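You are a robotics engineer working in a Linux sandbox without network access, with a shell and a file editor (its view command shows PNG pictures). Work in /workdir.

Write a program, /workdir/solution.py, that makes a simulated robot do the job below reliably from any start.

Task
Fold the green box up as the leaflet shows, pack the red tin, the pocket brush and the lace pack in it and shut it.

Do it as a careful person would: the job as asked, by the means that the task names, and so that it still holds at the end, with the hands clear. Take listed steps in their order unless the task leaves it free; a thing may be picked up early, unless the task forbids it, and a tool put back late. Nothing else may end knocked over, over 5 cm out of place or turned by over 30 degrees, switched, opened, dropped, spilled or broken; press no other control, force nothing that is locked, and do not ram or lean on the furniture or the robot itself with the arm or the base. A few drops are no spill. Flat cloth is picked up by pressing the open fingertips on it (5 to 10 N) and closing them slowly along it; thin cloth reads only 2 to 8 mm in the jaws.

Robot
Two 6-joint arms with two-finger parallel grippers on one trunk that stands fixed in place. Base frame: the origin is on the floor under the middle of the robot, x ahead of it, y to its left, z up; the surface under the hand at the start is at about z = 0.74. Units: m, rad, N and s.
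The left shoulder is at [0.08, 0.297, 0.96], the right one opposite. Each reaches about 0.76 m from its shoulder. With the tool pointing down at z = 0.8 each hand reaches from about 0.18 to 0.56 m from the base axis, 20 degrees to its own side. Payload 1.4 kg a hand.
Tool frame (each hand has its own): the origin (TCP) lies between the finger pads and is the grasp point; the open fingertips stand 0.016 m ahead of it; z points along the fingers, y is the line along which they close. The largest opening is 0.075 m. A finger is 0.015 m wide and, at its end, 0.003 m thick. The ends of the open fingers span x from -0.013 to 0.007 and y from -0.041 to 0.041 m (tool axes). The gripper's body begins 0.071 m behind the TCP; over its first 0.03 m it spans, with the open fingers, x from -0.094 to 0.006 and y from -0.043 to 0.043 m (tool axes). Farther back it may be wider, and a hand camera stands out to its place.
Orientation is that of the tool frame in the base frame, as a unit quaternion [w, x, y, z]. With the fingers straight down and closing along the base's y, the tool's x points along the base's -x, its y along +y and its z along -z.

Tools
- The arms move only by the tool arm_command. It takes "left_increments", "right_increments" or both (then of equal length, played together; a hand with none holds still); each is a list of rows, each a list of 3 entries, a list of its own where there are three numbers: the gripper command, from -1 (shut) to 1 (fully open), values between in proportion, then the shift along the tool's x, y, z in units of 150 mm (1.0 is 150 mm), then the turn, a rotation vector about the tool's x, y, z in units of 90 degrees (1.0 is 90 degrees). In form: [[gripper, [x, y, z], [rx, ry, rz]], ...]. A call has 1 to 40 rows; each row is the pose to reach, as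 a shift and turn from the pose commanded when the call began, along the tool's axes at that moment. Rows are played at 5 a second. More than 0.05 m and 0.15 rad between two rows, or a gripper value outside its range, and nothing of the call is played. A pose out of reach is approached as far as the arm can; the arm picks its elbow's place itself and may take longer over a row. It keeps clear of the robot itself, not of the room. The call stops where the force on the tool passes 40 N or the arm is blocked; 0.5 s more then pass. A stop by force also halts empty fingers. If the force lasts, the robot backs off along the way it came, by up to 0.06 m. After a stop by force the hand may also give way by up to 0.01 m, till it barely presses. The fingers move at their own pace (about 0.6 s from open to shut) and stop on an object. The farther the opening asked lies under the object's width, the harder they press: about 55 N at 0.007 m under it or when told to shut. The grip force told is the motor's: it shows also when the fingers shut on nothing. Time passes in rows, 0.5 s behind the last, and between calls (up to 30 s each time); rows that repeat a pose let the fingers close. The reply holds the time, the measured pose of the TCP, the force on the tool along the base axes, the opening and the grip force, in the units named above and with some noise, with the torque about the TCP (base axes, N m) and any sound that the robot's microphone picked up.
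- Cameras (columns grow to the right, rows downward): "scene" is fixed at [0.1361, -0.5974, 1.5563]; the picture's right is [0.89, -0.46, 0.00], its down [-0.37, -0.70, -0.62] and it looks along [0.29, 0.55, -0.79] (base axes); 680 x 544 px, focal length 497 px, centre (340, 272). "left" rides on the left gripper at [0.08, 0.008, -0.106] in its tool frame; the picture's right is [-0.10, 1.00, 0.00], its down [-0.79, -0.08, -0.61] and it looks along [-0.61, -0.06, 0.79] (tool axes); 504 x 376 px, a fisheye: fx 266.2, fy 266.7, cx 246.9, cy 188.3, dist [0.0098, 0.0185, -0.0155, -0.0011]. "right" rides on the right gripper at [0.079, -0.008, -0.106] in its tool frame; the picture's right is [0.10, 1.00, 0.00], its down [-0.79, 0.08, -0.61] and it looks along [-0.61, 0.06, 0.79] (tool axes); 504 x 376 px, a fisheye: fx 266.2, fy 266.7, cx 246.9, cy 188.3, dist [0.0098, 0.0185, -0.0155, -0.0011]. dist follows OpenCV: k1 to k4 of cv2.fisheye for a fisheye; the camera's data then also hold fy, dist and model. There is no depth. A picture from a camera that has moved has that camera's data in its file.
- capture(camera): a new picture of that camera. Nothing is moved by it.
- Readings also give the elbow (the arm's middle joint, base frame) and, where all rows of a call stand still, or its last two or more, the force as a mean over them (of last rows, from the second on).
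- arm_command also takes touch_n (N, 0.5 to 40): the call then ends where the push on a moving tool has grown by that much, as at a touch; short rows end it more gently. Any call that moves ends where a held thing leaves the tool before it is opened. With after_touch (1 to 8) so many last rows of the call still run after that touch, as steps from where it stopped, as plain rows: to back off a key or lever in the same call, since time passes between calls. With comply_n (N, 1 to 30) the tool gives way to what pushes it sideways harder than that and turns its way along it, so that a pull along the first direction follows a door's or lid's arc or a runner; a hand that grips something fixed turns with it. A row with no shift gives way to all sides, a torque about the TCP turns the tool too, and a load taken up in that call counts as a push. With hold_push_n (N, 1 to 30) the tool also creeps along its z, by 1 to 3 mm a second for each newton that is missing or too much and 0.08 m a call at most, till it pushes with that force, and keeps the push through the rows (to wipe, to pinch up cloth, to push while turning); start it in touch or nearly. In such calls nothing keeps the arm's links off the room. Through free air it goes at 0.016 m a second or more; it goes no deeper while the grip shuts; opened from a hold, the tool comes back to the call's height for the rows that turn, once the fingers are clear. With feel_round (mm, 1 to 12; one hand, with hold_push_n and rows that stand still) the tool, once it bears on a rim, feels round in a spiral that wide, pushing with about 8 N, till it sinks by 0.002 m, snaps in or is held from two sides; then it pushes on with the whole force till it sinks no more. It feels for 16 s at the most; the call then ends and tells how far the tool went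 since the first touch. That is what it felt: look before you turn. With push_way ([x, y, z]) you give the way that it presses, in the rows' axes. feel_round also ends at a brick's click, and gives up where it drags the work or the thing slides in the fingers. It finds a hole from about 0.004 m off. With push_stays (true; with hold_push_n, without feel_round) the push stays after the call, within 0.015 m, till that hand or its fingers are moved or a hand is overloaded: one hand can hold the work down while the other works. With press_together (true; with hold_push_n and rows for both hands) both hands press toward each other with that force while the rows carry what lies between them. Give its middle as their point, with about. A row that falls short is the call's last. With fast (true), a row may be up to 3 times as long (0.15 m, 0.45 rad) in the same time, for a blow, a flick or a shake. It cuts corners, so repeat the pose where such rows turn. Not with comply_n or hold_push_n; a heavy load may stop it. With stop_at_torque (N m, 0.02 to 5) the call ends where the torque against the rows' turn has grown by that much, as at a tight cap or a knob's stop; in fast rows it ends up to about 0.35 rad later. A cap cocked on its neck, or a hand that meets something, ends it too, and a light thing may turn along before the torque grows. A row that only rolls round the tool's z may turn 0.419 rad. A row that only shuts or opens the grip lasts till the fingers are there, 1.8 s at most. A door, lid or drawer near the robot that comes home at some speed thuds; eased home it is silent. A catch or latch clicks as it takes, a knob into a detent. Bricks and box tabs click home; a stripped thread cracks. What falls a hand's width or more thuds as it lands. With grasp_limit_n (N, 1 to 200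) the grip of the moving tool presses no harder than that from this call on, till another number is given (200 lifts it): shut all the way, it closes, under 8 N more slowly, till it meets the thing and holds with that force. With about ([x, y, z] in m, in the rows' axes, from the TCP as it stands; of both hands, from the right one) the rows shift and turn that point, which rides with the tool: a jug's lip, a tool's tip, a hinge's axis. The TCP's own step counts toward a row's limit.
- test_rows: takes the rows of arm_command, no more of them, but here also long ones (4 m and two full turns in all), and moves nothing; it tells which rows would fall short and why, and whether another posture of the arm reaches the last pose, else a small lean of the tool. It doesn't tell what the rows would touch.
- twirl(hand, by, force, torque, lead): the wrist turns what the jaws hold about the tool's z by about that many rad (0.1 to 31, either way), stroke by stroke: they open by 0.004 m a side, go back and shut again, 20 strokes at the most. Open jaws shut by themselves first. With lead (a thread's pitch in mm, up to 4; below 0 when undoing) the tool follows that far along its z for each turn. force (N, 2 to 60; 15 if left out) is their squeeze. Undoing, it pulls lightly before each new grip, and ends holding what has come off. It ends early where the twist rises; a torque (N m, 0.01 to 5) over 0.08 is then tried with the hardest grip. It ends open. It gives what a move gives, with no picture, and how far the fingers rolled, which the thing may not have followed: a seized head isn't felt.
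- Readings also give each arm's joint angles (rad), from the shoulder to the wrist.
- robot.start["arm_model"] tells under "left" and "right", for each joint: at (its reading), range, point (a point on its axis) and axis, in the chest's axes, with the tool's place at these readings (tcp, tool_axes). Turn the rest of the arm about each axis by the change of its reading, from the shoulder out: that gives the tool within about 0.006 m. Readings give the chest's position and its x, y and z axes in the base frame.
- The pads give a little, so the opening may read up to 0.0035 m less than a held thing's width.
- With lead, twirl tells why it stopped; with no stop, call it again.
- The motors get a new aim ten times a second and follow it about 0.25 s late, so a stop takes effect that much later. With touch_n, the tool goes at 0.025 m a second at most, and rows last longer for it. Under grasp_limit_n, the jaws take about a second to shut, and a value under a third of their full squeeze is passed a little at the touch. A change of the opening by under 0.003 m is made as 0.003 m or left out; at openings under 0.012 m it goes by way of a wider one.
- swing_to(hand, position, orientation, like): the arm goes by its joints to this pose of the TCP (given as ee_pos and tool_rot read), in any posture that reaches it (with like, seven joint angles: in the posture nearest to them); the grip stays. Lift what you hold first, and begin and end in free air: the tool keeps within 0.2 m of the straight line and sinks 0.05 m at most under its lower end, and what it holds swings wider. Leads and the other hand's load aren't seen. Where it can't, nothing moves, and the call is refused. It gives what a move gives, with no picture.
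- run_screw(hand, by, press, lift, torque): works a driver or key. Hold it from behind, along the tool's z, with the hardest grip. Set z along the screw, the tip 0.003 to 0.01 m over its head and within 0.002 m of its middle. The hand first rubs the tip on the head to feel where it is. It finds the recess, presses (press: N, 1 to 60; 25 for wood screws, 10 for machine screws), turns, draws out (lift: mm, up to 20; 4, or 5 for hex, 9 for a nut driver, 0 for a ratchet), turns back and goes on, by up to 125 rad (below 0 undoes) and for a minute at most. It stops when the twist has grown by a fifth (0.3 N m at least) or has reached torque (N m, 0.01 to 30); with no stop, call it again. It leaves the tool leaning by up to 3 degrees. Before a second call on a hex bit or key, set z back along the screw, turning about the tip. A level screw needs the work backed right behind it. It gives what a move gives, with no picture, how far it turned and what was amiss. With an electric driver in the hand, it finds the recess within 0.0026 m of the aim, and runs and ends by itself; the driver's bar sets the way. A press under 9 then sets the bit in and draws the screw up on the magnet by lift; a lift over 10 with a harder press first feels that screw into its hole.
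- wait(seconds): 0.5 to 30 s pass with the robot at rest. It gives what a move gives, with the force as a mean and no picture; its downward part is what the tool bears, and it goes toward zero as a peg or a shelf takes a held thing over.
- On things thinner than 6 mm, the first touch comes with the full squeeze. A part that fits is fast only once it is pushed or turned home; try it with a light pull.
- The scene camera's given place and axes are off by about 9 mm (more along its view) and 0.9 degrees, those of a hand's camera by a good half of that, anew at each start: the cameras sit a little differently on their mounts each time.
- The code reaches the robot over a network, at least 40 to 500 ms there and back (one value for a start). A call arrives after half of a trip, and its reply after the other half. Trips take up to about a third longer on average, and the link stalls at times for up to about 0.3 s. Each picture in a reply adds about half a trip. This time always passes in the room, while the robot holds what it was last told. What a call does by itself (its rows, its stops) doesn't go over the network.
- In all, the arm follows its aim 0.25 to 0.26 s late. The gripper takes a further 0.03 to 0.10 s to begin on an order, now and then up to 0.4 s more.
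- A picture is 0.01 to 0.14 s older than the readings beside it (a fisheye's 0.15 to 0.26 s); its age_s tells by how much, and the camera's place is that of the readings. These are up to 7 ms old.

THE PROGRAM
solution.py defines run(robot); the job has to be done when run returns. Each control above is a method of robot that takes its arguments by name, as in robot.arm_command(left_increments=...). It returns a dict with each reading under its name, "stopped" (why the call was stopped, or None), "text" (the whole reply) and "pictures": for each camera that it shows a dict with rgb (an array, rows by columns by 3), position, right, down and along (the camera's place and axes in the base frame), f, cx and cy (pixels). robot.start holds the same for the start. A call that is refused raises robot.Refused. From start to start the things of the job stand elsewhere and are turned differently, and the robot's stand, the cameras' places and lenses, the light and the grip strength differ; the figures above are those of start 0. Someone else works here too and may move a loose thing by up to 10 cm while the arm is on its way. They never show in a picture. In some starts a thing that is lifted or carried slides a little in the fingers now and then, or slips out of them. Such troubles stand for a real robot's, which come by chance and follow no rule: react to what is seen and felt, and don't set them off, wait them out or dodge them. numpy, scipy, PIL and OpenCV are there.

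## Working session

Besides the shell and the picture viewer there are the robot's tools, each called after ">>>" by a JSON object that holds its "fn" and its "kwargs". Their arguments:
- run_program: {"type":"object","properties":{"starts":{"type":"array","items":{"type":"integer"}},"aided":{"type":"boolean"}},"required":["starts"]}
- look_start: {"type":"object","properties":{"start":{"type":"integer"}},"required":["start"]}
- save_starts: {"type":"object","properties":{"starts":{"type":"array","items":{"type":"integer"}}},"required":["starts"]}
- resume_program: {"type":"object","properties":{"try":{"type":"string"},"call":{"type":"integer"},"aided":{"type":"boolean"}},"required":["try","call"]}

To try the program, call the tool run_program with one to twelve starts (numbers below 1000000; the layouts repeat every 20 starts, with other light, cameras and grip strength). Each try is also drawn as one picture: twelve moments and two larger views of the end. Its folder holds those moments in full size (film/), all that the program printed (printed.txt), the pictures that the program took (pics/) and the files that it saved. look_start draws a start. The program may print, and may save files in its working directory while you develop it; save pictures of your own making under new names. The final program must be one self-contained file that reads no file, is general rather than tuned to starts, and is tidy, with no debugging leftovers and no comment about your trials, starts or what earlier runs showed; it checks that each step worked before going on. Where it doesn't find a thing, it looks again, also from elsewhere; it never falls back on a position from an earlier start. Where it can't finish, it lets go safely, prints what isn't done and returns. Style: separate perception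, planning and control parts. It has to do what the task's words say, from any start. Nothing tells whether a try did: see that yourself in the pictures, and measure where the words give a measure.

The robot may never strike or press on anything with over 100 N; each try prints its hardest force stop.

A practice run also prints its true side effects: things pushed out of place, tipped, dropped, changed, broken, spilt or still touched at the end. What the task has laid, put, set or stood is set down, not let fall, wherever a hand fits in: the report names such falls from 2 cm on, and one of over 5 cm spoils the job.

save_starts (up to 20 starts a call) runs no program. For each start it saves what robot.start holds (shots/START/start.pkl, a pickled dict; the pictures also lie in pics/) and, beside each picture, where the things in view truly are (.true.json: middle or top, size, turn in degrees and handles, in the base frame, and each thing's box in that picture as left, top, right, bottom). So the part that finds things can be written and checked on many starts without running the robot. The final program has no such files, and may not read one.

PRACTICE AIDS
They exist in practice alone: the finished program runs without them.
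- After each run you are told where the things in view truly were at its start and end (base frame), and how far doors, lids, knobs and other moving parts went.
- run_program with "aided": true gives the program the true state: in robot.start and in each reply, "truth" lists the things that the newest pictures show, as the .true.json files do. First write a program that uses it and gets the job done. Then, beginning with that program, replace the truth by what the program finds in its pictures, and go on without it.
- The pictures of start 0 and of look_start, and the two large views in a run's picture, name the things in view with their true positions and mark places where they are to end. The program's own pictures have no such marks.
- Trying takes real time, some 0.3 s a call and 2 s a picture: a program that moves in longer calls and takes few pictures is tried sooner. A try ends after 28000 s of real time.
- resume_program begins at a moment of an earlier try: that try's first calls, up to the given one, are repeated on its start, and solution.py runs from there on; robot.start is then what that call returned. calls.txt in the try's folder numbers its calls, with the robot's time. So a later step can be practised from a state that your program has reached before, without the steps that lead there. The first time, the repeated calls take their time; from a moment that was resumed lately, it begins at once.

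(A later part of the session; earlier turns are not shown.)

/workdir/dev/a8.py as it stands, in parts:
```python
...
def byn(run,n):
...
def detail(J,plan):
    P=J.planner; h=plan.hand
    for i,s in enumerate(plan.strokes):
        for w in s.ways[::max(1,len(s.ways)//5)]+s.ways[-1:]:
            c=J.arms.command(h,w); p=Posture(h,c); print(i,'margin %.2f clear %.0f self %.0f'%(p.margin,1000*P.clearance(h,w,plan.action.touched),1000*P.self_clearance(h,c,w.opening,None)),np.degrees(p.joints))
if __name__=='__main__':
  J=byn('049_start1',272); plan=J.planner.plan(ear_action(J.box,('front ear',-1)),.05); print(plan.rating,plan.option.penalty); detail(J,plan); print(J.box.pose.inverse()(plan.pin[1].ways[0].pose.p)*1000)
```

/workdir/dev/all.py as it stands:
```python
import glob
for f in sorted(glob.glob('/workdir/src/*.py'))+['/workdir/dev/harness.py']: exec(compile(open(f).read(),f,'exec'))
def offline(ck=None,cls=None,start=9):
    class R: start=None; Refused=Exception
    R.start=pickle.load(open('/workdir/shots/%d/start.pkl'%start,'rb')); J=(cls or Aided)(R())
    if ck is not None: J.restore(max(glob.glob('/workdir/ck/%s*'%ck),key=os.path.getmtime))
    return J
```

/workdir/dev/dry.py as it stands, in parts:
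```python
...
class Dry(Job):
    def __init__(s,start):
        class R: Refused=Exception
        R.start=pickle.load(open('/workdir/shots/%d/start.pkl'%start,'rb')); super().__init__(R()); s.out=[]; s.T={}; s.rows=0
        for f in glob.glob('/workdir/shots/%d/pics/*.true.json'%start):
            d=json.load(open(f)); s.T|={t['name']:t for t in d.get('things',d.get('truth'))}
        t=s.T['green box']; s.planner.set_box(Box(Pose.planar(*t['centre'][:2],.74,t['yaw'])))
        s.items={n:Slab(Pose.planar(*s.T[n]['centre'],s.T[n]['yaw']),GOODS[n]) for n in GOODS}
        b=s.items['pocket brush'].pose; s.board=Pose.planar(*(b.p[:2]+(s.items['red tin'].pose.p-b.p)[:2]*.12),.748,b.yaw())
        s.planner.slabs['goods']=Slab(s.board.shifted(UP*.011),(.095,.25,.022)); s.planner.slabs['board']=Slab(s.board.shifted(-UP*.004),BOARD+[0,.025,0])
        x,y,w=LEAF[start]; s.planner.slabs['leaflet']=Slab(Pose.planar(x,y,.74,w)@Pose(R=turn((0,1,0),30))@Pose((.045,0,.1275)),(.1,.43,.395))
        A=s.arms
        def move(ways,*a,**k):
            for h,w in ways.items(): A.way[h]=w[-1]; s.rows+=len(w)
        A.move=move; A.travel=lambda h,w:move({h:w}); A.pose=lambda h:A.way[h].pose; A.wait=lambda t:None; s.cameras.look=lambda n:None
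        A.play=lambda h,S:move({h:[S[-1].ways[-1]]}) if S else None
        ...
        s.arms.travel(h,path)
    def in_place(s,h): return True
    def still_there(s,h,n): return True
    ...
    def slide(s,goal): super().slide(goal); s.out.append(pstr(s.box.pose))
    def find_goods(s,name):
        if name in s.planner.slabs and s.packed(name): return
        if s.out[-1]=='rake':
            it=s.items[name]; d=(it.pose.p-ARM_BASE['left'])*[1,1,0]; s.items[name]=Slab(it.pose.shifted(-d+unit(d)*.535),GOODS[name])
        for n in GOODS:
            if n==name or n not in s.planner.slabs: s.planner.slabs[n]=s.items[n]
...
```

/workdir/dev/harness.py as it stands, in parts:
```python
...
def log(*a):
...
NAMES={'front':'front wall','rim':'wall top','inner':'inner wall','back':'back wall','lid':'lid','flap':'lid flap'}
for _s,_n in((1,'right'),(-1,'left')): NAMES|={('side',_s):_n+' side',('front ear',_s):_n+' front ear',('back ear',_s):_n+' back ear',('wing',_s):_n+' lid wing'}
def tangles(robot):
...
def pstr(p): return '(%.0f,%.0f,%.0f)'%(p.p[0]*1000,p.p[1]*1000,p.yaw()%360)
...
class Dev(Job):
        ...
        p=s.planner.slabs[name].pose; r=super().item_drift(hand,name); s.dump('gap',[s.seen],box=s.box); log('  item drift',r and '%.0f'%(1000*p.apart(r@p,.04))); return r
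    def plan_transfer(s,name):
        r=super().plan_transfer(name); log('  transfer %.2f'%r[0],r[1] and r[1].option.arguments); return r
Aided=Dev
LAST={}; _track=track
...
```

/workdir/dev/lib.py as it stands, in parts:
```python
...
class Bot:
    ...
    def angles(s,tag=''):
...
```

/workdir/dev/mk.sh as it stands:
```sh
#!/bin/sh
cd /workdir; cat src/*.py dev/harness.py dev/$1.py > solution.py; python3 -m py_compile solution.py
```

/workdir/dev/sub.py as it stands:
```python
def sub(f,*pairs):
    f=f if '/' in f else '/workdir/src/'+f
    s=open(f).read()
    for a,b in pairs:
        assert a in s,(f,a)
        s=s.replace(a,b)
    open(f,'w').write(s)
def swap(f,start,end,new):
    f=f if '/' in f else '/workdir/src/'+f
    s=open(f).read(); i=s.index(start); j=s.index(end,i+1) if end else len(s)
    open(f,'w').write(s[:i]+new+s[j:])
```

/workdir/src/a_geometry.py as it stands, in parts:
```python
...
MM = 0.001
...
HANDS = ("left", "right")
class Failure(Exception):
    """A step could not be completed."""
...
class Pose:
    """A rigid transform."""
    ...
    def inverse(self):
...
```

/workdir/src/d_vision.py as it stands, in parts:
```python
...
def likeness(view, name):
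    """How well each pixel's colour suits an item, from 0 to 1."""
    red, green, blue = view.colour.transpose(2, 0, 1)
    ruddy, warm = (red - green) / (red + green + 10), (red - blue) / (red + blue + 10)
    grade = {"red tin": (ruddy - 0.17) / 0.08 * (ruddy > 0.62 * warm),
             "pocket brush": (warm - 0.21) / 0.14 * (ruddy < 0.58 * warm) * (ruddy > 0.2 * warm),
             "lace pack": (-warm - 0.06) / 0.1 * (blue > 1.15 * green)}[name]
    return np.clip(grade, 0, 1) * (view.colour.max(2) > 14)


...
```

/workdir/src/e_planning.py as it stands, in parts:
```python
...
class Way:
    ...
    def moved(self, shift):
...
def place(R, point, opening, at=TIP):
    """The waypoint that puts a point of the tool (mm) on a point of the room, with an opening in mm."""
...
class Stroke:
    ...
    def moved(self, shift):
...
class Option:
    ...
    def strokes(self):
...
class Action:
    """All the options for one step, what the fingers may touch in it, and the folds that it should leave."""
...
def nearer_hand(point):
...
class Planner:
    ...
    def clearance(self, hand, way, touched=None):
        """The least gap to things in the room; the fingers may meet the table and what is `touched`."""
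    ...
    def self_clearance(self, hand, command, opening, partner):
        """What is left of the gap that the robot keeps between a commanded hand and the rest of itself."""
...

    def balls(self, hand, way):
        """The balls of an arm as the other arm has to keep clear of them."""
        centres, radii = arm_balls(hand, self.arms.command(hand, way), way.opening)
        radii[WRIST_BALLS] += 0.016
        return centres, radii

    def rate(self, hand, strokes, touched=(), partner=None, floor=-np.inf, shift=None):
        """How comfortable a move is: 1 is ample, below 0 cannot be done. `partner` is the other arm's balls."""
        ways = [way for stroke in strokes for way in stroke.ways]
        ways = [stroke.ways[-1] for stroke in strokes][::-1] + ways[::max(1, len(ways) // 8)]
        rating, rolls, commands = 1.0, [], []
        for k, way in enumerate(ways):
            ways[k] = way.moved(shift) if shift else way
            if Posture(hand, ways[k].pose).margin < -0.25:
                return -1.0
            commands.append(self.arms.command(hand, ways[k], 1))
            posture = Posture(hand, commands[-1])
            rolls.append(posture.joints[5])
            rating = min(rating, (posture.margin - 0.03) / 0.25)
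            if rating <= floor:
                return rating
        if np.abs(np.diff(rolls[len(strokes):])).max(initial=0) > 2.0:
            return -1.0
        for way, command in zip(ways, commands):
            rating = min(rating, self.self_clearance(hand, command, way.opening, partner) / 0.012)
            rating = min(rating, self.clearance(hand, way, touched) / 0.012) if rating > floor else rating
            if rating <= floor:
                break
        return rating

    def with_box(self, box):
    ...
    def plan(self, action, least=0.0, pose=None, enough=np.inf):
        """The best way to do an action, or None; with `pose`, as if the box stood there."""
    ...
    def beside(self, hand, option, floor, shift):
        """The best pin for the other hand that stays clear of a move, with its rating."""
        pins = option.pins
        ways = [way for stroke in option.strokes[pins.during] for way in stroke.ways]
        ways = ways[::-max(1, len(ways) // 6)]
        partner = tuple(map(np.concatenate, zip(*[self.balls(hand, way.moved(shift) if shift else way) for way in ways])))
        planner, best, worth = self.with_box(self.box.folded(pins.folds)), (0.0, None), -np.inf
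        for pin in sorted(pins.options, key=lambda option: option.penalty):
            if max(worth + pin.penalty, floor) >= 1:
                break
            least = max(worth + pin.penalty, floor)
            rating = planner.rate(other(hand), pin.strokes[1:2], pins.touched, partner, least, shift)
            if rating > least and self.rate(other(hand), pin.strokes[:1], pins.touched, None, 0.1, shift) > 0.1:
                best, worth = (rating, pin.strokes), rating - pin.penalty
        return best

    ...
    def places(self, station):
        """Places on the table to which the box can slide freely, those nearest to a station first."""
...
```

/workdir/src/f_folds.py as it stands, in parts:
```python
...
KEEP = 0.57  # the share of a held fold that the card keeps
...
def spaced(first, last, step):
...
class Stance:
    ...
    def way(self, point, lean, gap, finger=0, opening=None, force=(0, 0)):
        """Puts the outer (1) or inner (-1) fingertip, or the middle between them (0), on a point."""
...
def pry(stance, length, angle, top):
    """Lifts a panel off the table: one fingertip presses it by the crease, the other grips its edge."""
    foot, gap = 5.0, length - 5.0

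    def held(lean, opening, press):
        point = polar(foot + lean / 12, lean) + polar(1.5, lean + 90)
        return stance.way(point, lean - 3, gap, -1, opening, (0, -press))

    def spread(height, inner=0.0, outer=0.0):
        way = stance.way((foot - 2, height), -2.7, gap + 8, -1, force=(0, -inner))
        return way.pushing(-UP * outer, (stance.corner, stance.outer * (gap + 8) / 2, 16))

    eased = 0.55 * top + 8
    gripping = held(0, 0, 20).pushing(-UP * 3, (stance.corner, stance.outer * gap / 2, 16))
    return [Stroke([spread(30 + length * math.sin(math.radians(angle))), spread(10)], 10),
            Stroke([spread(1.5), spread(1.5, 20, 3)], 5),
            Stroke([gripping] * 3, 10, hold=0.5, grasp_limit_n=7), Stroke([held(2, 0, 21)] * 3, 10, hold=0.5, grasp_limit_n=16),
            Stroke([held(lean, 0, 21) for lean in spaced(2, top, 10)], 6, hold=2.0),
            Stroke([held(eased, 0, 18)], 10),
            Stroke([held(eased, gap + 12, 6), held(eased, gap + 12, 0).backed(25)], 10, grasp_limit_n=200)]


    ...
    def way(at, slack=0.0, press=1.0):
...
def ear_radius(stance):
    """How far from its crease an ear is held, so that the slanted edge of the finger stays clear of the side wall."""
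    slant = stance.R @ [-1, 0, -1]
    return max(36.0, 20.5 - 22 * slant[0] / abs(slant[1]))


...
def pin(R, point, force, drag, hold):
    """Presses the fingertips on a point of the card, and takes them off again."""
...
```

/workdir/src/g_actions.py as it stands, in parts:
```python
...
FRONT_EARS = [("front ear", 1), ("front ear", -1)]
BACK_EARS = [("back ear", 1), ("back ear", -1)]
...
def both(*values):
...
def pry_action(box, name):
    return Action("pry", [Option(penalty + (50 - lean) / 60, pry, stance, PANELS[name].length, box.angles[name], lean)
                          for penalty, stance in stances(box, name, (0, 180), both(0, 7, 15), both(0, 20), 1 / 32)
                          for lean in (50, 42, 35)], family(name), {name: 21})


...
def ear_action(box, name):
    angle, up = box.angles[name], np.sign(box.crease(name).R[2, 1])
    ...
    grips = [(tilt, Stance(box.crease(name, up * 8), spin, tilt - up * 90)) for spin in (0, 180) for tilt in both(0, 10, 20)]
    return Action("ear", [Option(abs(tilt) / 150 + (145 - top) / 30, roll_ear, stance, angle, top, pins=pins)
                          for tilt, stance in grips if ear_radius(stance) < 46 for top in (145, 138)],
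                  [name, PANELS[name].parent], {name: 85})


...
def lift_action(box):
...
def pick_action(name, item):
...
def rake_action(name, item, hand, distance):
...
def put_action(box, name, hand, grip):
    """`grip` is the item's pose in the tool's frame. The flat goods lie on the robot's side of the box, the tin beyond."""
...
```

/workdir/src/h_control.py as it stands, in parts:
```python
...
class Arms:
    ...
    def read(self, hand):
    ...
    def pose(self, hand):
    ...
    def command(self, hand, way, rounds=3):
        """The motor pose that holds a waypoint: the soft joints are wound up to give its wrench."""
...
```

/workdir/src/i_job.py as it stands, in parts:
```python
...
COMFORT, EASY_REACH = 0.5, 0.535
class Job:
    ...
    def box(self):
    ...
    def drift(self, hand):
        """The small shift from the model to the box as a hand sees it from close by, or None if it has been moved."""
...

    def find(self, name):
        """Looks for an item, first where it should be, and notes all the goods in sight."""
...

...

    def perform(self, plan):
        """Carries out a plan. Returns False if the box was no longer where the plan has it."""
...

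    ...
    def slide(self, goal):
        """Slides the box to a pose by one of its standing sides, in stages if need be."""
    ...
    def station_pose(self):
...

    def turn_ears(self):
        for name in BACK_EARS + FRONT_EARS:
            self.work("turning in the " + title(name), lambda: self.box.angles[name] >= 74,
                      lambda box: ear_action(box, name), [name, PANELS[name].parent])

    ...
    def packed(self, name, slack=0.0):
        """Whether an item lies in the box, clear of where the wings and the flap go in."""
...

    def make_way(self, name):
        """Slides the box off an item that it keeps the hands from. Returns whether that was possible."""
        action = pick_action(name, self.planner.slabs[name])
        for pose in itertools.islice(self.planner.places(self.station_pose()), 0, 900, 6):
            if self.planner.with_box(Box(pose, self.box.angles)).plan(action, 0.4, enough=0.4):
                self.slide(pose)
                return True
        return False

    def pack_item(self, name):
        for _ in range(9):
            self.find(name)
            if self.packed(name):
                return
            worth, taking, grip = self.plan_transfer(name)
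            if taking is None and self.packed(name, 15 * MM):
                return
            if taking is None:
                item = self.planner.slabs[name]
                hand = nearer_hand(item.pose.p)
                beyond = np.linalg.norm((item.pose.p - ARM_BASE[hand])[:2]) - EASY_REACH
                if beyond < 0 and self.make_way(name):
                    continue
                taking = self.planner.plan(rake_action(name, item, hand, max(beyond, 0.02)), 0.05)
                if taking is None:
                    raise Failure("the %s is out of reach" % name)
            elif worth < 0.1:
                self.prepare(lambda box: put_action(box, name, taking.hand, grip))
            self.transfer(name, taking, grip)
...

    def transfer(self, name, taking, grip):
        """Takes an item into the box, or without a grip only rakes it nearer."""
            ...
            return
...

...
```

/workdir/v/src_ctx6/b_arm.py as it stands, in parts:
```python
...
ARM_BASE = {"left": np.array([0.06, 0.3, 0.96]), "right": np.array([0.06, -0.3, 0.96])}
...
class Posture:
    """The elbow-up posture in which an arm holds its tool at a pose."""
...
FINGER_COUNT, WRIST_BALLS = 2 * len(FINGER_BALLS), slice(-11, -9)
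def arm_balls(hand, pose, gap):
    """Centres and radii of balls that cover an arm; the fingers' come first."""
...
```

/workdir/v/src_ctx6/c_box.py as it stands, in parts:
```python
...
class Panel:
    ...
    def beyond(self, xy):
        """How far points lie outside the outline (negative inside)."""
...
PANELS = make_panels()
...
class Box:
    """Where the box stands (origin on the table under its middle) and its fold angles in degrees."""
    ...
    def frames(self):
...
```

```bash
cd /workdir && cut -c1-150 runs/056*/log.txt | grep -v "left the tool"
```

```text
survey 13 box (467,-114,159) off [3.7 9.1 0.1 0.  0.  1.6] board (468,272,33) leaflet (685,-78,4)
49 DONE survey t114 
71 t164 o3 pry r r0.96 p0.25#2 ~1: s+10 | v3 0.96 at (464,-111,159) d [ 4 -2] 0.2
92 t211 o5 pry r r0.99 p0.25#2 ~1: s+16 | v3 0.96 at (465,-111,158) d [-1  0] -0.3
109 t258 o7 swing r r1.00 p0.23#48 ~2: s+19 | v3 0.98 at (473,-116,158) d [-9  1] -0.6
128 t304 o9 swing r r1.00 p0.30#7 ~1: s+63 | v3 0.98 at (479,-117,158) d [-6 -2] -0.3
144 t340 o11 drag r r0.60 p0.26#38 ~1:  | v3 0.94 at (385,-213,194) d [-7  0] -0.5
168 t393 o13 pry r r1.00 p0.00#0 ~1: s-23 | v4 0.95 at (382,-214,195) d [3 0] 0.5
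187 t442 o15 swing r r1.00 p0.00#0 ~2: s-82 fe--1 be--1 | v3 0.94 at (387,-214,194) d [-4  2] -0.8
214 t498 o17 press r r1.00 p0.00#9 ~1: s-93 fe--28 be--29 | v3 0.93 at (389,-215,194) d [-3  1] -0.3
230 t529 o19 drag r r1.00 p0.02#60 ~0: s-91 | v3 0.91 at (368,-198,195) d [-4  5] -0.2
252 t586 o21 swing l r1.00 p0.30#26 ~2: s+81 | v4 0.94 at (371,-198,195) d [-3  1] -0.1
280 t648 o23 press r r1.00 p0.00#0 ~3: s+94 fe+-33 be+-33 | v3 0.94 at (370,-201,195) d [2 2] -0.0
281 DONE raise_sides t649 s+94 fe+-33 be+-33 s-90 fe--28 be--29
305 t718 o26 ear r r1.00 p0.00#10 pin ~2 ~1: s+93 be+85 | v3 0.97 at (374,-199,197) d [-5  0] 1.9
321 t747 o28 drag r r1.00 p0.01#105 ~1:  | v3 0.85 at (379,-195,172) d [-1 -1] 0.8
345 t818 o31 ear r r0.88 p0.07#14 pin ~3 ~2: s-82 be-75 | v3 0.77 at (371,-186,166) d [ 9 -7] -5.8
369 t888 o34 ear r r1.00 p0.00#0 pin ~3 ~2: fe+85 | v3 0.80 at (371,-187,166) d [-1  1] 0.3
385 t922 o36 drag r r0.78 p0.11#106 ~1: s-89 | v3 0.83 at (373,-259,218) d [ 6 -1] -1.3
411 t1009 o39 ear r r1.00 p0.07#2 pin ~2 ~2: fe-71 | v3 0.85 at (418,-245,235) d [-44  17] 17.2
435 t1076 o42 ear r r1.00 p0.00#0 pin ~2 ~2: fe-86 | v3 0.89 at (420,-247,235) d [1 2] 0.0
436 DONE turn_ears t1078 s+92 fe+84 be+84 s-90 fe-85 be-74
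457 t1121 o44 pry r r0.77 p0.25#2 ~1: in13 | v3 0.85 at (418,-246,235) d [ 0 -2] 0.1
478 t1195 o46 pry r r0.74 p0.25#2 ~0: in15 | v3 0.85 at (417,-245,235) d [ 0 -1] -0.0
495 t1234 o48 drag l r1.00 p0.30#103 ~1:  | v3 0.84 at (371,-82,170) d [-1  2] 0.4
  ! 543 arm_command heard: click, click
560 t1368 o51 roll l r0.75 p0.00#0 pin ~2 ~1: fr87 ri96 in90 fe+89 fe-90 TRUE fr90 ri82 in98 | v5 0.84 at (370,-86,170) d [0 4] -0.7
574 t1398 o53 seat r r1.00 p0.00#0 ~1:  | v3 0.72 at (370,-87,170) d [0 1] 0.1
575 DONE roll_front t1399 fr90 ri94 in85 s+90 fe+90 be+84 s-90 fe-90 be-74
591 t1430 o55 drag r r1.00 p0.00#0 ~1:  | v3 0.79 at (388,-99,178) d [ 2 -1] -0.4
612 t1476 o57 pry r r1.00 p0.00#45 ~1: fl27 TRUE fl23 | v3 0.87 at (388,-101,178) d [0 2] -0.0
631 t1522 o59 swing r r1.00 p0.00#15 ~1: fl74 | v3 0.87 at (389,-102,178) d [0 1] 0.2
652 t1567 o61 pry r r1.00 p0.27#15 ~1: w+2 | v3 0.87 at (388,-102,177) d [0 0] -0.5
681 t1634 o63 pry r r1.00 p0.40#16 ~1: w+13 | v5 0.86 at (387,-100,179) d [ 1 -2] 1.4
703 t1688 o65 pry r r0.86 p0.22#9 ~1: w+30 | v3 0.90 at (389,-99,179) d [-2 -1] 0.6
722 t1736 o67 swing r r1.00 p0.00#0 ~1: w+75 | v3 0.93 at (387,-97,179) d [ 2 -1] 0.2
738 t1788 o69 fold r r1.00 p0.00#0 ~1: w+95 | v3 0.93 at (387,-97,179) d [0 0] -0.1
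762 t1843 o71 pry r r1.00 p0.00#45 ~2: w-19 | v4 0.90 at (389,-93,177) d [-2 -4] -1.9
779 t1887 o73 swing r r1.00 p0.00#0 ~1: w-75 | v3 0.93 at (390,-94,177) d [-1  1] -0.2
796 t1938 o75 fold r r1.00 p0.00#18 ~3: w-99 TRUE w-96 | v3 0.93 at (390,-94,177) d [0 0] -0.1
797 DONE crease_lid t1940 fr90 ri94 in85 fl72 s+90 fe+90 be+83 w+94 s-90 fe-90 be-74 w-96
822 t2009 o78 lift r r1.00 p0.10#18 pin ~1 ~2: ba2 li21 fl67 | v3 0.86 at (390,-97,177) d [0 2] -0.2
  ! 834 arm_command the left forearm leant on something, up to 8 N
  ! 835 wait the left forearm leant on something, up to 8 N
  ! 836 arm_command the left forearm leant on something, up to 4 N
846 t2080 o81 lift r r1.00 p0.20#24 pin ~2 ~1: ba4 li22 fl66 w-100 | v3 0.85 at (389,-98,176) d [0 1] -0.5
  ! 858 arm_command the left forearm leant on something, up to 13 N
  ! 859 wait the left forearm leant on something, up to 12 N
  ! 860 arm_command the left forearm leant on something, up to 7 N
870 t2152 o84 lift r r1.00 p0.26#25 pin ~1 ~1: ba6 li25 fl64 | v3 0.83 at (389,-100,176) d [0 2] -0.1
895 t2221 o87 lift r r1.00 p0.40#54 pin ~0 ~1: fl62 TRUE w-96 | v3 0.82 at (390,-101,177) d [-1  1] 0.4
919 t2290 o90 lift r r1.00 p0.46#55 pin ~1 ~0: li28 TRUE w-96 | v3 0.82 at (390,-102,177) d [0 0] -0.1
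FAILED lifting the lid: it stands at 7 degrees
```

```bash
cd /workdir && sed -n 822,840p runs/056_start0/calls.txt | cut -c1-140; cat > dev/a10.py <<'E'
__name__='x'; exec(open('/workdir/dev/a8.py').read())
J=byn('056_start0',822); A=lift_action(J.box); A.options[18].penalty+=.3; plan=J.planner.plan(A,.05); print(plan.option.arguments[1:],plan.rating)
pw=plan.pin[1].ways[-1]; print('pin',J.box.pose.inverse()(pw.pose.p)*1000,np.degrees(Posture('left',pw.pose).joints))
L,lr=arm_balls('left',pw.pose,0)
for i,s in enumerate(plan.strokes):
    for w in s.ways[::2]+s.ways[-1:]:
        C,r=arm_balls('right',w.pose,w.opening); D=np.linalg.norm(C[:,None]-L,axis=-1)-r[:,None]-lr; k=np.unravel_index(D.argmin(),D.shape)
        print(i,'%.0f'%(D.min()*1000),k[0]-len(C),k[1]-len(C),C[k[0]]*1000,L[k[1]]*1000)
for n,name in((321,('back ear',-1)),(385,('front ear',-1)),(411,('front ear',-1)),(280,('back ear',1))):
    J=byn('056_start0',n); plan=J.planner.plan(ear_action(J.box,name),.05); w=plan.strokes[1].ways[-1]; C,r=arm_balls(plan.hand,w.pose,0.003); F=J.box.frames()[PANELS[name].parent]
    loc=(C-F.p)@F.R; g=np.hypot(np.maximum(PANELS[PANELS[name].parent].beyond(loc[:,:2]),0),loc[:,2])-.0015-r
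    print(n,plan.action.options.index(plan.option),'rad %.0f'%ear_radius(plan.option.arguments[0]),'gap %.1f'%(g.min()*1000),g.argmin(),'pin',J.box.pose.inverse()(plan.pin[1].ways[0].pose.p)*1000)
    for w in plan.strokes[1].ways[::4]+[w]: print('   ',np.degrees(Posture(plan.hand,J.arms.command(plan.hand,w)).joints))
E
python3 dev/a10.py
```

```text
822 2009.3 s wait
823 2014.5 s arm_command
824 2020.5 s arm_command
825 2022.0 s wait
826 2022.5 s capture
827 2025.0 s arm_command
828 2029.5 s arm_command
829 2033.0 s arm_command
830 2034.5 s wait
831 2034.9 s capture
832 2037.2 s arm_command
833 2038.7 s arm_command
834 2043.9 s arm_command
835 2049.9 s wait
836 2055.0 s arm_command
837 2058.2 s arm_command
838 2064.3 s arm_command
839 2067.3 s arm_command
840 2068.7 s wait
(0, 180, 30, 50) 1.0
pin [  4.1 -16.5  17. ] [-50.8  47.5  93.4  10.6  -4.8  37.7]
0 207 -52 -30 [ 336.2 -344.7  924.3] [ 352.7 -125.7  844.2]
0 198 -52 -30 [ 356.2 -346.   889.6] [ 352.7 -125.7  844.2]
1 204 -27 -30 [ 338.9 -343.8  925.8] [ 352.7 -125.7  844.2]
1 204 -27 -30 [ 338.9 -343.8  925.8] [ 352.7 -125.7  844.2]
2 204 -27 -30 [ 338.9 -343.8  925.8] [ 352.7 -125.7  844.2]
2 132 -21 -10 [ 384.2 -259.1  991.2] [372.8 -83.6 945.1]
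2 70 -21 -10 [ 388.  -187.7 1003.8] [372.8 -83.6 945.1]
2 6 -15 -9 [ 343.3  -79.7 1057.9] [322.7 -22.2 986.2]
2 6 -15 -9 [ 343.3  -79.7 1057.9] [322.7 -22.2 986.2]
3 32 -24 -10 [ 369.4 -146.2  997.6] [372.8 -83.6 945.1]
3 91 -21 -10 [ 386.9 -209.2 1006.8] [372.8 -83.6 945.1]
3 149 -21 -10 [ 383.2 -277.8  989.3] [372.8 -83.6 945.1]
3 149 -21 -10 [ 383.2 -277.8  989.3] [372.8 -83.6 945.1]
3 149 -48 -10 [ 359.8 -271.7 1001.4] [372.8 -83.6 945.1]
321 14 rad 36 gap -3.0 7 pin [   0.  -186.8   17.5]
    [   6.4   37.4  103.6   39.3   -9.2 -103.6]
    [  5.6  44.7  90.1  52.3  -8.  -57.4]
    [  2.3  49.5  81.2  60.2  -2.5 -14.5]
    [-1.7 48.5 83.1 58.6  4.  27.3]
    [-4.  44.2 91.  51.5  7.7 59.8]
385 2 rad 36 gap -3.0 24 pin [ -66.8 -195.3   13.3]
    [ 18.2  34.3 108.9  38.7   8.7  99.6]
    [19.2 41.3 96.4 50.8  7.1 53.9]
    [22.8 45.5 88.8 57.7  1.6 11.6]
    [ 27.   44.3  91.   55.8  -4.8 -29.8]
    [ 29.3  40.2  98.4  49.   -8.3 -62.1]
411 0 rad 36 gap 0.4 24 pin [ -66.8 -191.1   16.1]
    [25.6 38.4 98.7 45.  -0.  -9.1]
    [ 26.3  37.9  99.6  44.8   0.3 -50.8]
    [ 26.6  37.1 101.   44.5   0.4 -82.4]
280 10 rad 36 gap 8.8 5 pin [   0.  -186.8   17.5]
    [-18.4  12.  138.9  35.3  -2.9  90.8]
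    [-13.7  23.4 124.1  38.5  -2.5  48.1]
    [ -3.7  29.4 115.6  41.1  -1.5  10.7]
    [  7.4  28.1 117.9  40.3  -0.4 -25.7]
    [ 14.3  22.5 126.1  37.9   0.3 -54.4]
```

```bash
cd /workdir && python3 - <<'E'
import sys; sys.path.insert(0,'/workdir/dev')
from sub import *
sub('f_folds.py',("20.5 - 22 * slant[0] / abs(slant[1])","21.5 - 22 * slant[2] / abs(slant[1])"))
sub('g_actions.py',("(145 - top) / 30, roll_ear, stance, angle, top, pins=pins)","(152 - top) / 30, roll_ear, stance, angle, top, pins=pins,\n                                 outcome={name: KEEP * top + 2})"),("for top in (145, 138)]","for top in (152, 146, 138)]"),("[name, PANELS[name].parent], {name: 85})","[name, PANELS[name].parent])"),
("penalty + (50 - lean) / 60, pry","penalty + (50 - lean) / 33, pry"),("both(0, 20), 1 / 32)","both(0, 20), 1 / 18)"))
sub('i_job.py',("self.box.angles[name] >= 74","self.box.angles[name] >= 83"),
("""    def turn_ears(self):
        for name in BACK_EARS + FRONT_EARS:""","""    def turn_ears(self, ears=(*BACK_EARS, *FRONT_EARS)):
        for name in ears:"""))
sub('i_job.py',("""    def turn_ears(self, ears=(*BACK_EARS, *FRONT_EARS)):
        for name in ears:""","""    def turn_ears(self):
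        for name in BACK_EARS + FRONT_EARS:"""))
sub('e_planning.py',
('''        """The balls of an arm as the other arm has to keep clear of them."""
        centres, radii = arm_balls(hand, self.arms.command(hand, way), way.opening)
        radii[WRIST_BALLS] += 0.016
        return centres, radii
''','''        """The balls of an arm as the other arm has to keep clear of them, both where it is and where it is told to be."""
        poses = [(way.pose, way) for way in ways if way.wrench.any()] + [(self.arms.command(hand, way), way) for way in ways]
        centres, radii = map(np.array, zip(*[arm_balls(hand, pose, way.opening) for pose, way in poses]))
        radii[:, WRIST_BALLS] += 0.016
        return centres.reshape(-1, 3), radii.ravel()
'''),("def balls(self, hand, way):","def balls(self, hand, *ways):"),
("""            rating = min(rating, self.self_clearance(hand, command, way.opening, partner) / 0.012)
""","""            for pose in (command, way.pose) if partner else (command,):
                rating = min(rating, self.self_clearance(hand, pose, way.opening, partner) / 0.012)
"""),
("""        ways = ways[::-max(1, len(ways) // 6)]
        partner = tuple(map(np.concatenate, zip(*[self.balls(hand, way.moved(shift) if shift else way) for way in ways])))
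""","""        ways = ways[::max(1, len(ways) // 5)] + [stroke.ways[-1] for stroke in option.strokes[pins.during]]
        partner = self.balls(hand, *[way.moved(shift) if shift else way for way in ways])
"""))
D='/workdir/dev/dry.py'
swap(D,"    def in_place(","    def perform(",'''    def drift(s,h): return Pose()
    def item_drift(s,h,n): return Pose()
    def check_board(s): pass
''')
sub(D,("def find_goods(","def find("),("A.move=move;","A.holding=lambda h:True; A.move=move;"),("LEAF={","""class FF:
    sound=True; doubt={}
def track(views,g,*a):
    FF.box=g[0]; J.arms.clicks=2; return FF
LEAF={"""),("if s.out[-1]=='rake':","if s.out[-1]=='rake' and len(s.out)>1:"))
E
(python3 dev/dry.py 0 1 2 3 4 5 6 7 8 9 > /tmp/a.txt 2>&1 & python3 dev/dry.py 10 11 12 13 14 15 16 17 18 19 > /tmp/b.txt 2>&1; wait); cat /tmp/a.txt /tmp/b.txt | sed 's/([0-9,-]*)//g; s/  */ /g'
```

```text
0 cal12 pry7 swi7 dra9 pry9 swi9 pre9 dra9 swiL7 pre9 | ear9 dra9 ear7 ear9 dra9 ear7 | pry3 dra9 rolL8 sea9 | dra9 pry9 swi9 pry8 swi9 fol9 pry9 swi9 fol9 | lif9 rai7 | redl8 pocl7 lacl4 | dra9 shu7 | 61s rows 2410
1 cal12 pry9 swi8 dra3 pry9 swi9 pre9 dra9 swiL7 pre9 | ear9 dra9 ear7 ear9 dra9 ear7 | pry3 dra9 rolL8 sea9 | dra9 pry9 swi9 pry8 swi9 fol9 pry9 swi9 fol9 | lif9 rai7 | redl8 pocl6 rake lacl4 | dra9 shu7 | 58s rows 2458
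2 cal12 pry9 swi8 dra8 pry9 swi9 pre9 pre9 | ear9 dra9 ear7 ear9 dra9 ear9 | pry3 dra9 rolL8 sea9 | dra9 pry9 swi9 pry8 swi9 fol9 pry9 swi9 fol9 | lif9 rai7 | redl8 pocl7 lacl4 | dra9 shu7 | 33s rows 2222
3 cal12 pry-3 swi7 dra6 pry9 swi9 pre9 pre9 | ear9 dra9 ear7 ear9 dra9 ear7 | pry3 dra9 rolL8 sea9 | dra9 pry9 swi9 pry8 swi9 fol9 pry9 swi9 fol9 | lif9 rai7 | redl8 pocl7 lacl4 | dra9 shu7 | 57s rows 2256
4 cal12 pry6 swi7 dra7 pry9 swi9 pre9 dra9 swiL7 pre9 | ear9 dra9 ear7 ear9 dra9 ear7 | pry3 dra9 rolL8 sea9 | dra9 pry9 swi9 pry8 swi9 fol9 pry9 swi9 fol9 | lif9 rai7 | redl8 pocl7 lacl4 | dra9 shu7 | 63s rows 2404
5 cal12 pry8 swi7 dra8 pry9 swi9 pre9 dra9 swiL7 pre9 | ear9 dra9 ear7 ear9 dra9 ear8 | pry3 dra9 rolL8 sea9 | dra9 pry9 swi9 pry8 swi9 fol9 pry9 swi9 fol9 | lif9 rai7 | redl7 pocl7 lacl4 | dra9 shu7 | 50s rows 2389
6 cal12 pry9 swi9 dra9 pry5 dra9 swiL7 pre9 pre9 | dra6 ear8 ear6 dra9 ear7 ear9 | pry4 rol9 sea9 | dra9 dra9 pryL7 swiL8 dra8 pryL7 swiL8 folL9 pryL9 swiL8 folL9 | lifL5 dra7 raiL9 | redl7 pocl7 rake draL9 lacl-10 FAIL neither hand can reach to put 38s rows 2316
7 cal12 pry8 swi7 dra7 pry9 swi9 pre9 dra9 swiL7 pre9 | ear9 dra9 ear7 ear9 dra9 ear8 | pry3 dra9 rolL8 sea9 | dra9 pry9 swi9 pry8 swi9 fol9 pry9 swi9 fol9 | lif9 rai7 | redl8 pocl7 lacl3 | dra9 shu7 | 54s rows 2349
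8 cal12 pry0 swiL6 dra9 pry9 swi9 pre9 dra9 swiL7 pre9 | ear9 dra9 ear7 ear9 dra9 ear7 | pry3 dra9 rolL8 sea9 | dra9 pry9 swi9 pry8 swi9 fol9 pry9 swi9 fol9 | lif9 rai7 | redl8 rake pocl6 rake lacl5 | dra9 shu7 | 62s rows 2528
9 cal12 pry9 swi9 dra8 pry5 dra9 swiL7 pre9 pre9 | ear9 dra9 ear7 ear9 dra9 ear7 | pry3 dra9 rolL7 sea9 | dra9 pry9 swi9 pry8 swi9 fol9 pry9 swi9 fol9 | lif9 rai7 | redl8 pocl7 lacl4 | dra9 shu7 | 47s rows 2379
10 cal11 pry7 swi8 dra8 dra8 pry9 dra8 swi7 pre9 swi9 pre9 | ear7 ear9 ear9 dra9 dra9 ear5 | pry4 dra9 dra9 rolL7 sea9 | dra9 pry9 swi9 pry8 swi9 fol9 pry9 swi9 fol9 | lif9 rai7 | redl8 pocl7 lacr4 | dra9 shu7 | 37s rows 2497
11 cal12 pry8 swi7 dra8 pry9 swi9 pre9 dra9 swiL7 pre9 | ear9 dra9 ear7 ear9 dra9 ear7 | pry3 dra9 dra9 rolL7 sea9 | dra7 pry9 swi9 pry8 swi9 fol9 pry9 swi9 fol9 | lif9 rai7 | redl7 pocl7 lacl4 | dra9 shu7 | 47s rows 2478
12 cal12 pry6 swi7 dra8 pry9 swi9 pre9 dra9 swiL7 pre9 | ear9 dra9 ear7 ear9 dra9 ear7 | pry3 dra9 rolL7 sea9 | pry9 swi9 pry5 swi9 fol9 pry9 swi9 fol9 | lif9 rai7 | redl8 pocl8 lacl4 | shu5 | 57s rows 2273
13 cal12 pry7 swi7 dra8 pry9 swi9 pre9 dra9 swiL7 pre9 | ear9 dra9 ear7 ear9 dra9 ear7 | pry3 dra9 rolL7 sea9 | dra9 pry9 swi9 pry8 swi9 fol9 pry9 swi9 fol9 | lif9 rai7 | redl8 pocl7 rake lacl4 | dra9 shu7 | 50s rows 2437
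14 cal12 pry9 swi9 dra9 pry5 dra9 swiL7 pre9 pre9 | ear9 dra9 ear7 ear9 dra9 ear8 | pry3 dra9 rolL7 sea9 | dra9 pry9 swi9 pry8 swi9 fol9 pry9 swi9 fol9 | lif9 rai7 | redl8 pocl7 lacl4 | dra9 shu7 | 41s rows 2398
15 cal12 pry9 swi8 dra7 pry9 swi9 pre9 pre9 | ear9 dra9 ear7 ear9 dra9 ear8 | pry3 dra9 rolL8 sea9 | dra9 pry9 swi9 pry8 swi9 fol9 pry9 swi9 fol9 | lif9 rai7 | redl8 pocl7 lacl4 | dra9 shu7 | 48s rows 2219
16 cal12 pry6 swiL8 dra9 pry9 swi9 pre9 pre9 | ear9 dra9 ear7 ear9 dra9 ear7 | pry3 dra9 rolL8 sea9 | dra9 pry9 swi9 pry8 swi9 fol9 pry9 swi9 fol9 | lif9 rai7 | redl8 pocl7 lacl4 | dra9 shu7 | 58s rows 2341
17 cal12 pry9 swi8 draL2 pry9 swi9 pre9 pre9 | ear9 dra9 ear7 ear9 dra9 ear7 | pry3 dra6 rolL8 sea9 | dra9 pry9 swi9 pry8 swi9 fol9 pry9 swi9 fol9 | lif9 rai7 | redl0 pocl6 lacl5 | dra9 shu7 | 64s rows 2329
18 cal9 pry9 swi9 dra7 pry5 dra9 swiL7 pre9 pre9 | ear9 dra9 ear7 ear9 dra9 ear5 | pry4 dra9 rolL6 sea9 | dra9 pry9 swi9 pry8 swi9 fol9 pry9 swi9 fol9 | lif9 rai7 | redl8 pocl7 lacr4 | dra9 shu7 | 46s rows 2305
19 cal12 pry9 swi9 dra9 pry6 dra8 swiL7 pre9 swi8 pre9 | ear9 dra9 ear7 ear9 dra9 ear8 | pry3 dra9 rolL7 sea9 | dra9 pry9 swi9 pry8 swi9 fol9 pry9 swi9 fol9 | lif9 rai7 | redr8 pocr7 lacr4 | dra9 shu7 | 38s rows 2301
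```

```bash
cd /workdir && cat > dev/a11.py <<'E'
import sys; sys.argv=['x','6']; exec(open('/workdir/dev/dry.py').read())
print(pstr(J.box.pose),{k:pstr(v.pose) for k,v in J.planner.slabs.items()})
name='lace pack'; item=J.planner.slabs[name]; A=pick_action(name,item); P=J.planner
for o in sorted(A.options,key=lambda o:o.penalty)[:14]:
    t=P.plan(Action('p',[o],A.touched),.15)
    if not t: continue
    grip=t.strokes[1].ways[0].pose.inverse()@item.pose; B=put_action(J.box,name,t.hand,grip); print(o.arguments,t.hand)
    for q in B.options[::10]:
        W=[w for s in q.strokes for w in s.ways]; print('   ',q.arguments,'margin %.2f clear %.0f self %.0f'%(min(Posture(t.hand,w.pose).margin for w in W),1000*min(P.clearance(t.hand,w,B.touched) for w in W),1000*min(P.self_clearance(t.hand,w.pose,w.opening,None) for w in W)),np.degrees(Posture(t.hand,W[3].pose).joints))
E
python3 dev/a11.py | cut -c1-420
```

```text
6 cal12 pry9 swi9 dra9 (378,-215,15) pry5 dra9 (378,-175,15) swiL7 pre9 pre9 | dra6 (393,-275,23) ear8 ear6 dra9 (378,-215,359) ear7 ear9 | pry4 rol9 sea9 | dra9 (390,-160,354) dra9 (390,-180,2) pryL7 swiL8 dra8 (390,-120,2) pryL7 swiL8 folL9 pryL9 swiL8 folL9 | lifL5 dra7 (450,0,354) raiL9 | redl7 pocl7 rake draL9 (420,20,338) lacl-10 FAIL neither hand can reach to put 37s rows 2316
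(420,20,338) {'board': '(313,266,264)', 'leaflet': '(681,-145,356)', 'lace pack': '(403,256,264)', 'red tin': '(495,1,84)', 'pocket brush': '(424,37,354)'}
```

```bash
cd /workdir && python3 - <<'E'
import sys; sys.path.insert(0,'/workdir/dev')
from sub import *
swap('i_job.py',"    def plan_transfer(","    def transfer(",'''    def make_way(self, name):
        """Slides the box to where an item can be both taken and put into it. Returns whether there is such a place."""
        for pose in itertools.islice(self.planner.places(self.station_pose()), 0, 1200, 8):
            if plan_transfer(self.planner.with_box(Box(pose, self.box.angles)), name, 0.25)[1]:
                self.slide(pose)
                return True
        return False

    def pack_item(self, name):
        for _ in range(9):
            self.find(name)
            if self.packed(name):
                return
            item = self.planner.slabs[name]
            worth, taking, grip = plan_transfer(self.planner, name, -0.3)
            if taking is None and self.packed(name, 15 * MM):
                return
            hand = nearer_hand(item.pose.p)
            beyond = np.linalg.norm((item.pose.p - ARM_BASE[hand])[:2]) - EASY_REACH
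            if worth < 0.1 and beyond < 0.04 and self.make_way(name):
                continue
            taking = taking or self.planner.plan(rake_action(name, item, hand, max(beyond, 0.02)), 0.05)
            if taking is None:
                raise Failure("the %s is out of reach" % name)
            self.transfer(name, taking, grip)
        raise Failure("the %s does not get into the box" % name)

''')
s=open('/workdir/src/g_actions.py').read()
open('/workdir/src/g_actions.py','w').write(s+'''def plan_transfer(planner, name, least):
    """The worth of the best pair of a pick and a put for an item, the plan for that pick, and the grip that it gives."""
    item, best = planner.slabs[name], (least, None, None)
    action = pick_action(name, item)
    for option, hand in itertools.product(sorted(action.options, key=lambda option: option.penalty), HANDS):
        taking = planner.plan(Action("pick", [option], action.touched, hands=[hand]), max(best[0] + option.penalty, 0.15))
        if taking:
            grip = taking.strokes[1].ways[0].pose.inverse() @ item.pose
            setting = planner.plan(put_action(planner.box, name, hand, grip), max(best[0], 0.05))
            if setting and setting.worth > best[0]:
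                best = (min(taking.worth, setting.worth), taking, grip)
    return best


''')
sub('f_folds.py',("for lean in spaced(2, top, 10)], 6, hold=2.0)","for lean in spaced(2, top, 10)], 6, hold=2.0 if top > 45 else 7.0)"))
H='/workdir/dev/harness.py'
swap(H,"    def plan_transfer(s,name):","Aided=Dev",'''    def transfer(s,name,taking,grip):
        log('  transfer',taking.action.name,taking.hand,'%.2f'%taking.worth,taking.option.arguments[-3:]); return super().transfer(name,taking,grip)
''')
swap('/workdir/dev/dry.py',"    def plan_transfer(s,name):","class FF",'''    def transfer(s,name,t,g):
        w=plan_transfer(s.planner,name,-.3)[0]; super().transfer(name,t,g); s.out.append('rake' if g is None else '%s%s%d'%(name[:3],t.hand[0],w*10))
''')
E
(python3 dev/dry.py 6 8 > /tmp/a.txt 2>&1 & python3 dev/dry.py 17 1 > /tmp/b.txt 2>&1; wait); cat /tmp/a.txt /tmp/b.txt | sed 's/.*lif/lif/'; sh dev/mk.sh x1
```

```text
lifL5 dra7 (450,0,354) raiL9 | redl7 pocl7 rake dra9 (435,20,18) lacl2 | dra6 (390,80,354) shuL7 | 49s rows 2588
lif9 rai7 | redl8 rake pocl6 rake lacl5 | dra9 (390,-100,186) shu7 | 68s rows 2528
lif9 rai7 | redl0 pocl6 lacl5 | dra9 (390,-100,186) shu7 | 66s rows 2329
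lif9 rai7 | redl8 pocl6 rake lacl4 | dra9 (390,-100,186) shu7 | 63s rows 2458
```

```bash
cd /workdir && python3 - <<'E'
import sys; sys.path.insert(0,'/workdir/dev')
from sub import *
sub('i_job.py',("""            if worth < 0.1 and beyond < 0.04 and self.make_way(name):
                continue
            taking = taking or self.planner.plan(rake_action(name, item, hand, max(beyond, 0.02)), 0.05)
            if taking is None:
                raise Failure("the %s is out of reach" % name)
            self.transfer(name, taking, grip)
""","""            if worth < 0.15 and beyond < 0.02 and self.make_way(name):
                continue
            raking = worth < 0.15 and self.planner.plan(rake_action(name, item, hand, max(beyond, 0.02)), 0.05)
            if not raking and not taking:
                raise Failure("the %s is out of reach" % name)
            self.transfer(name, raking or taking, None if raking else grip)
"""))
E
sh dev/mk.sh x1
```

```text
(no output)
```

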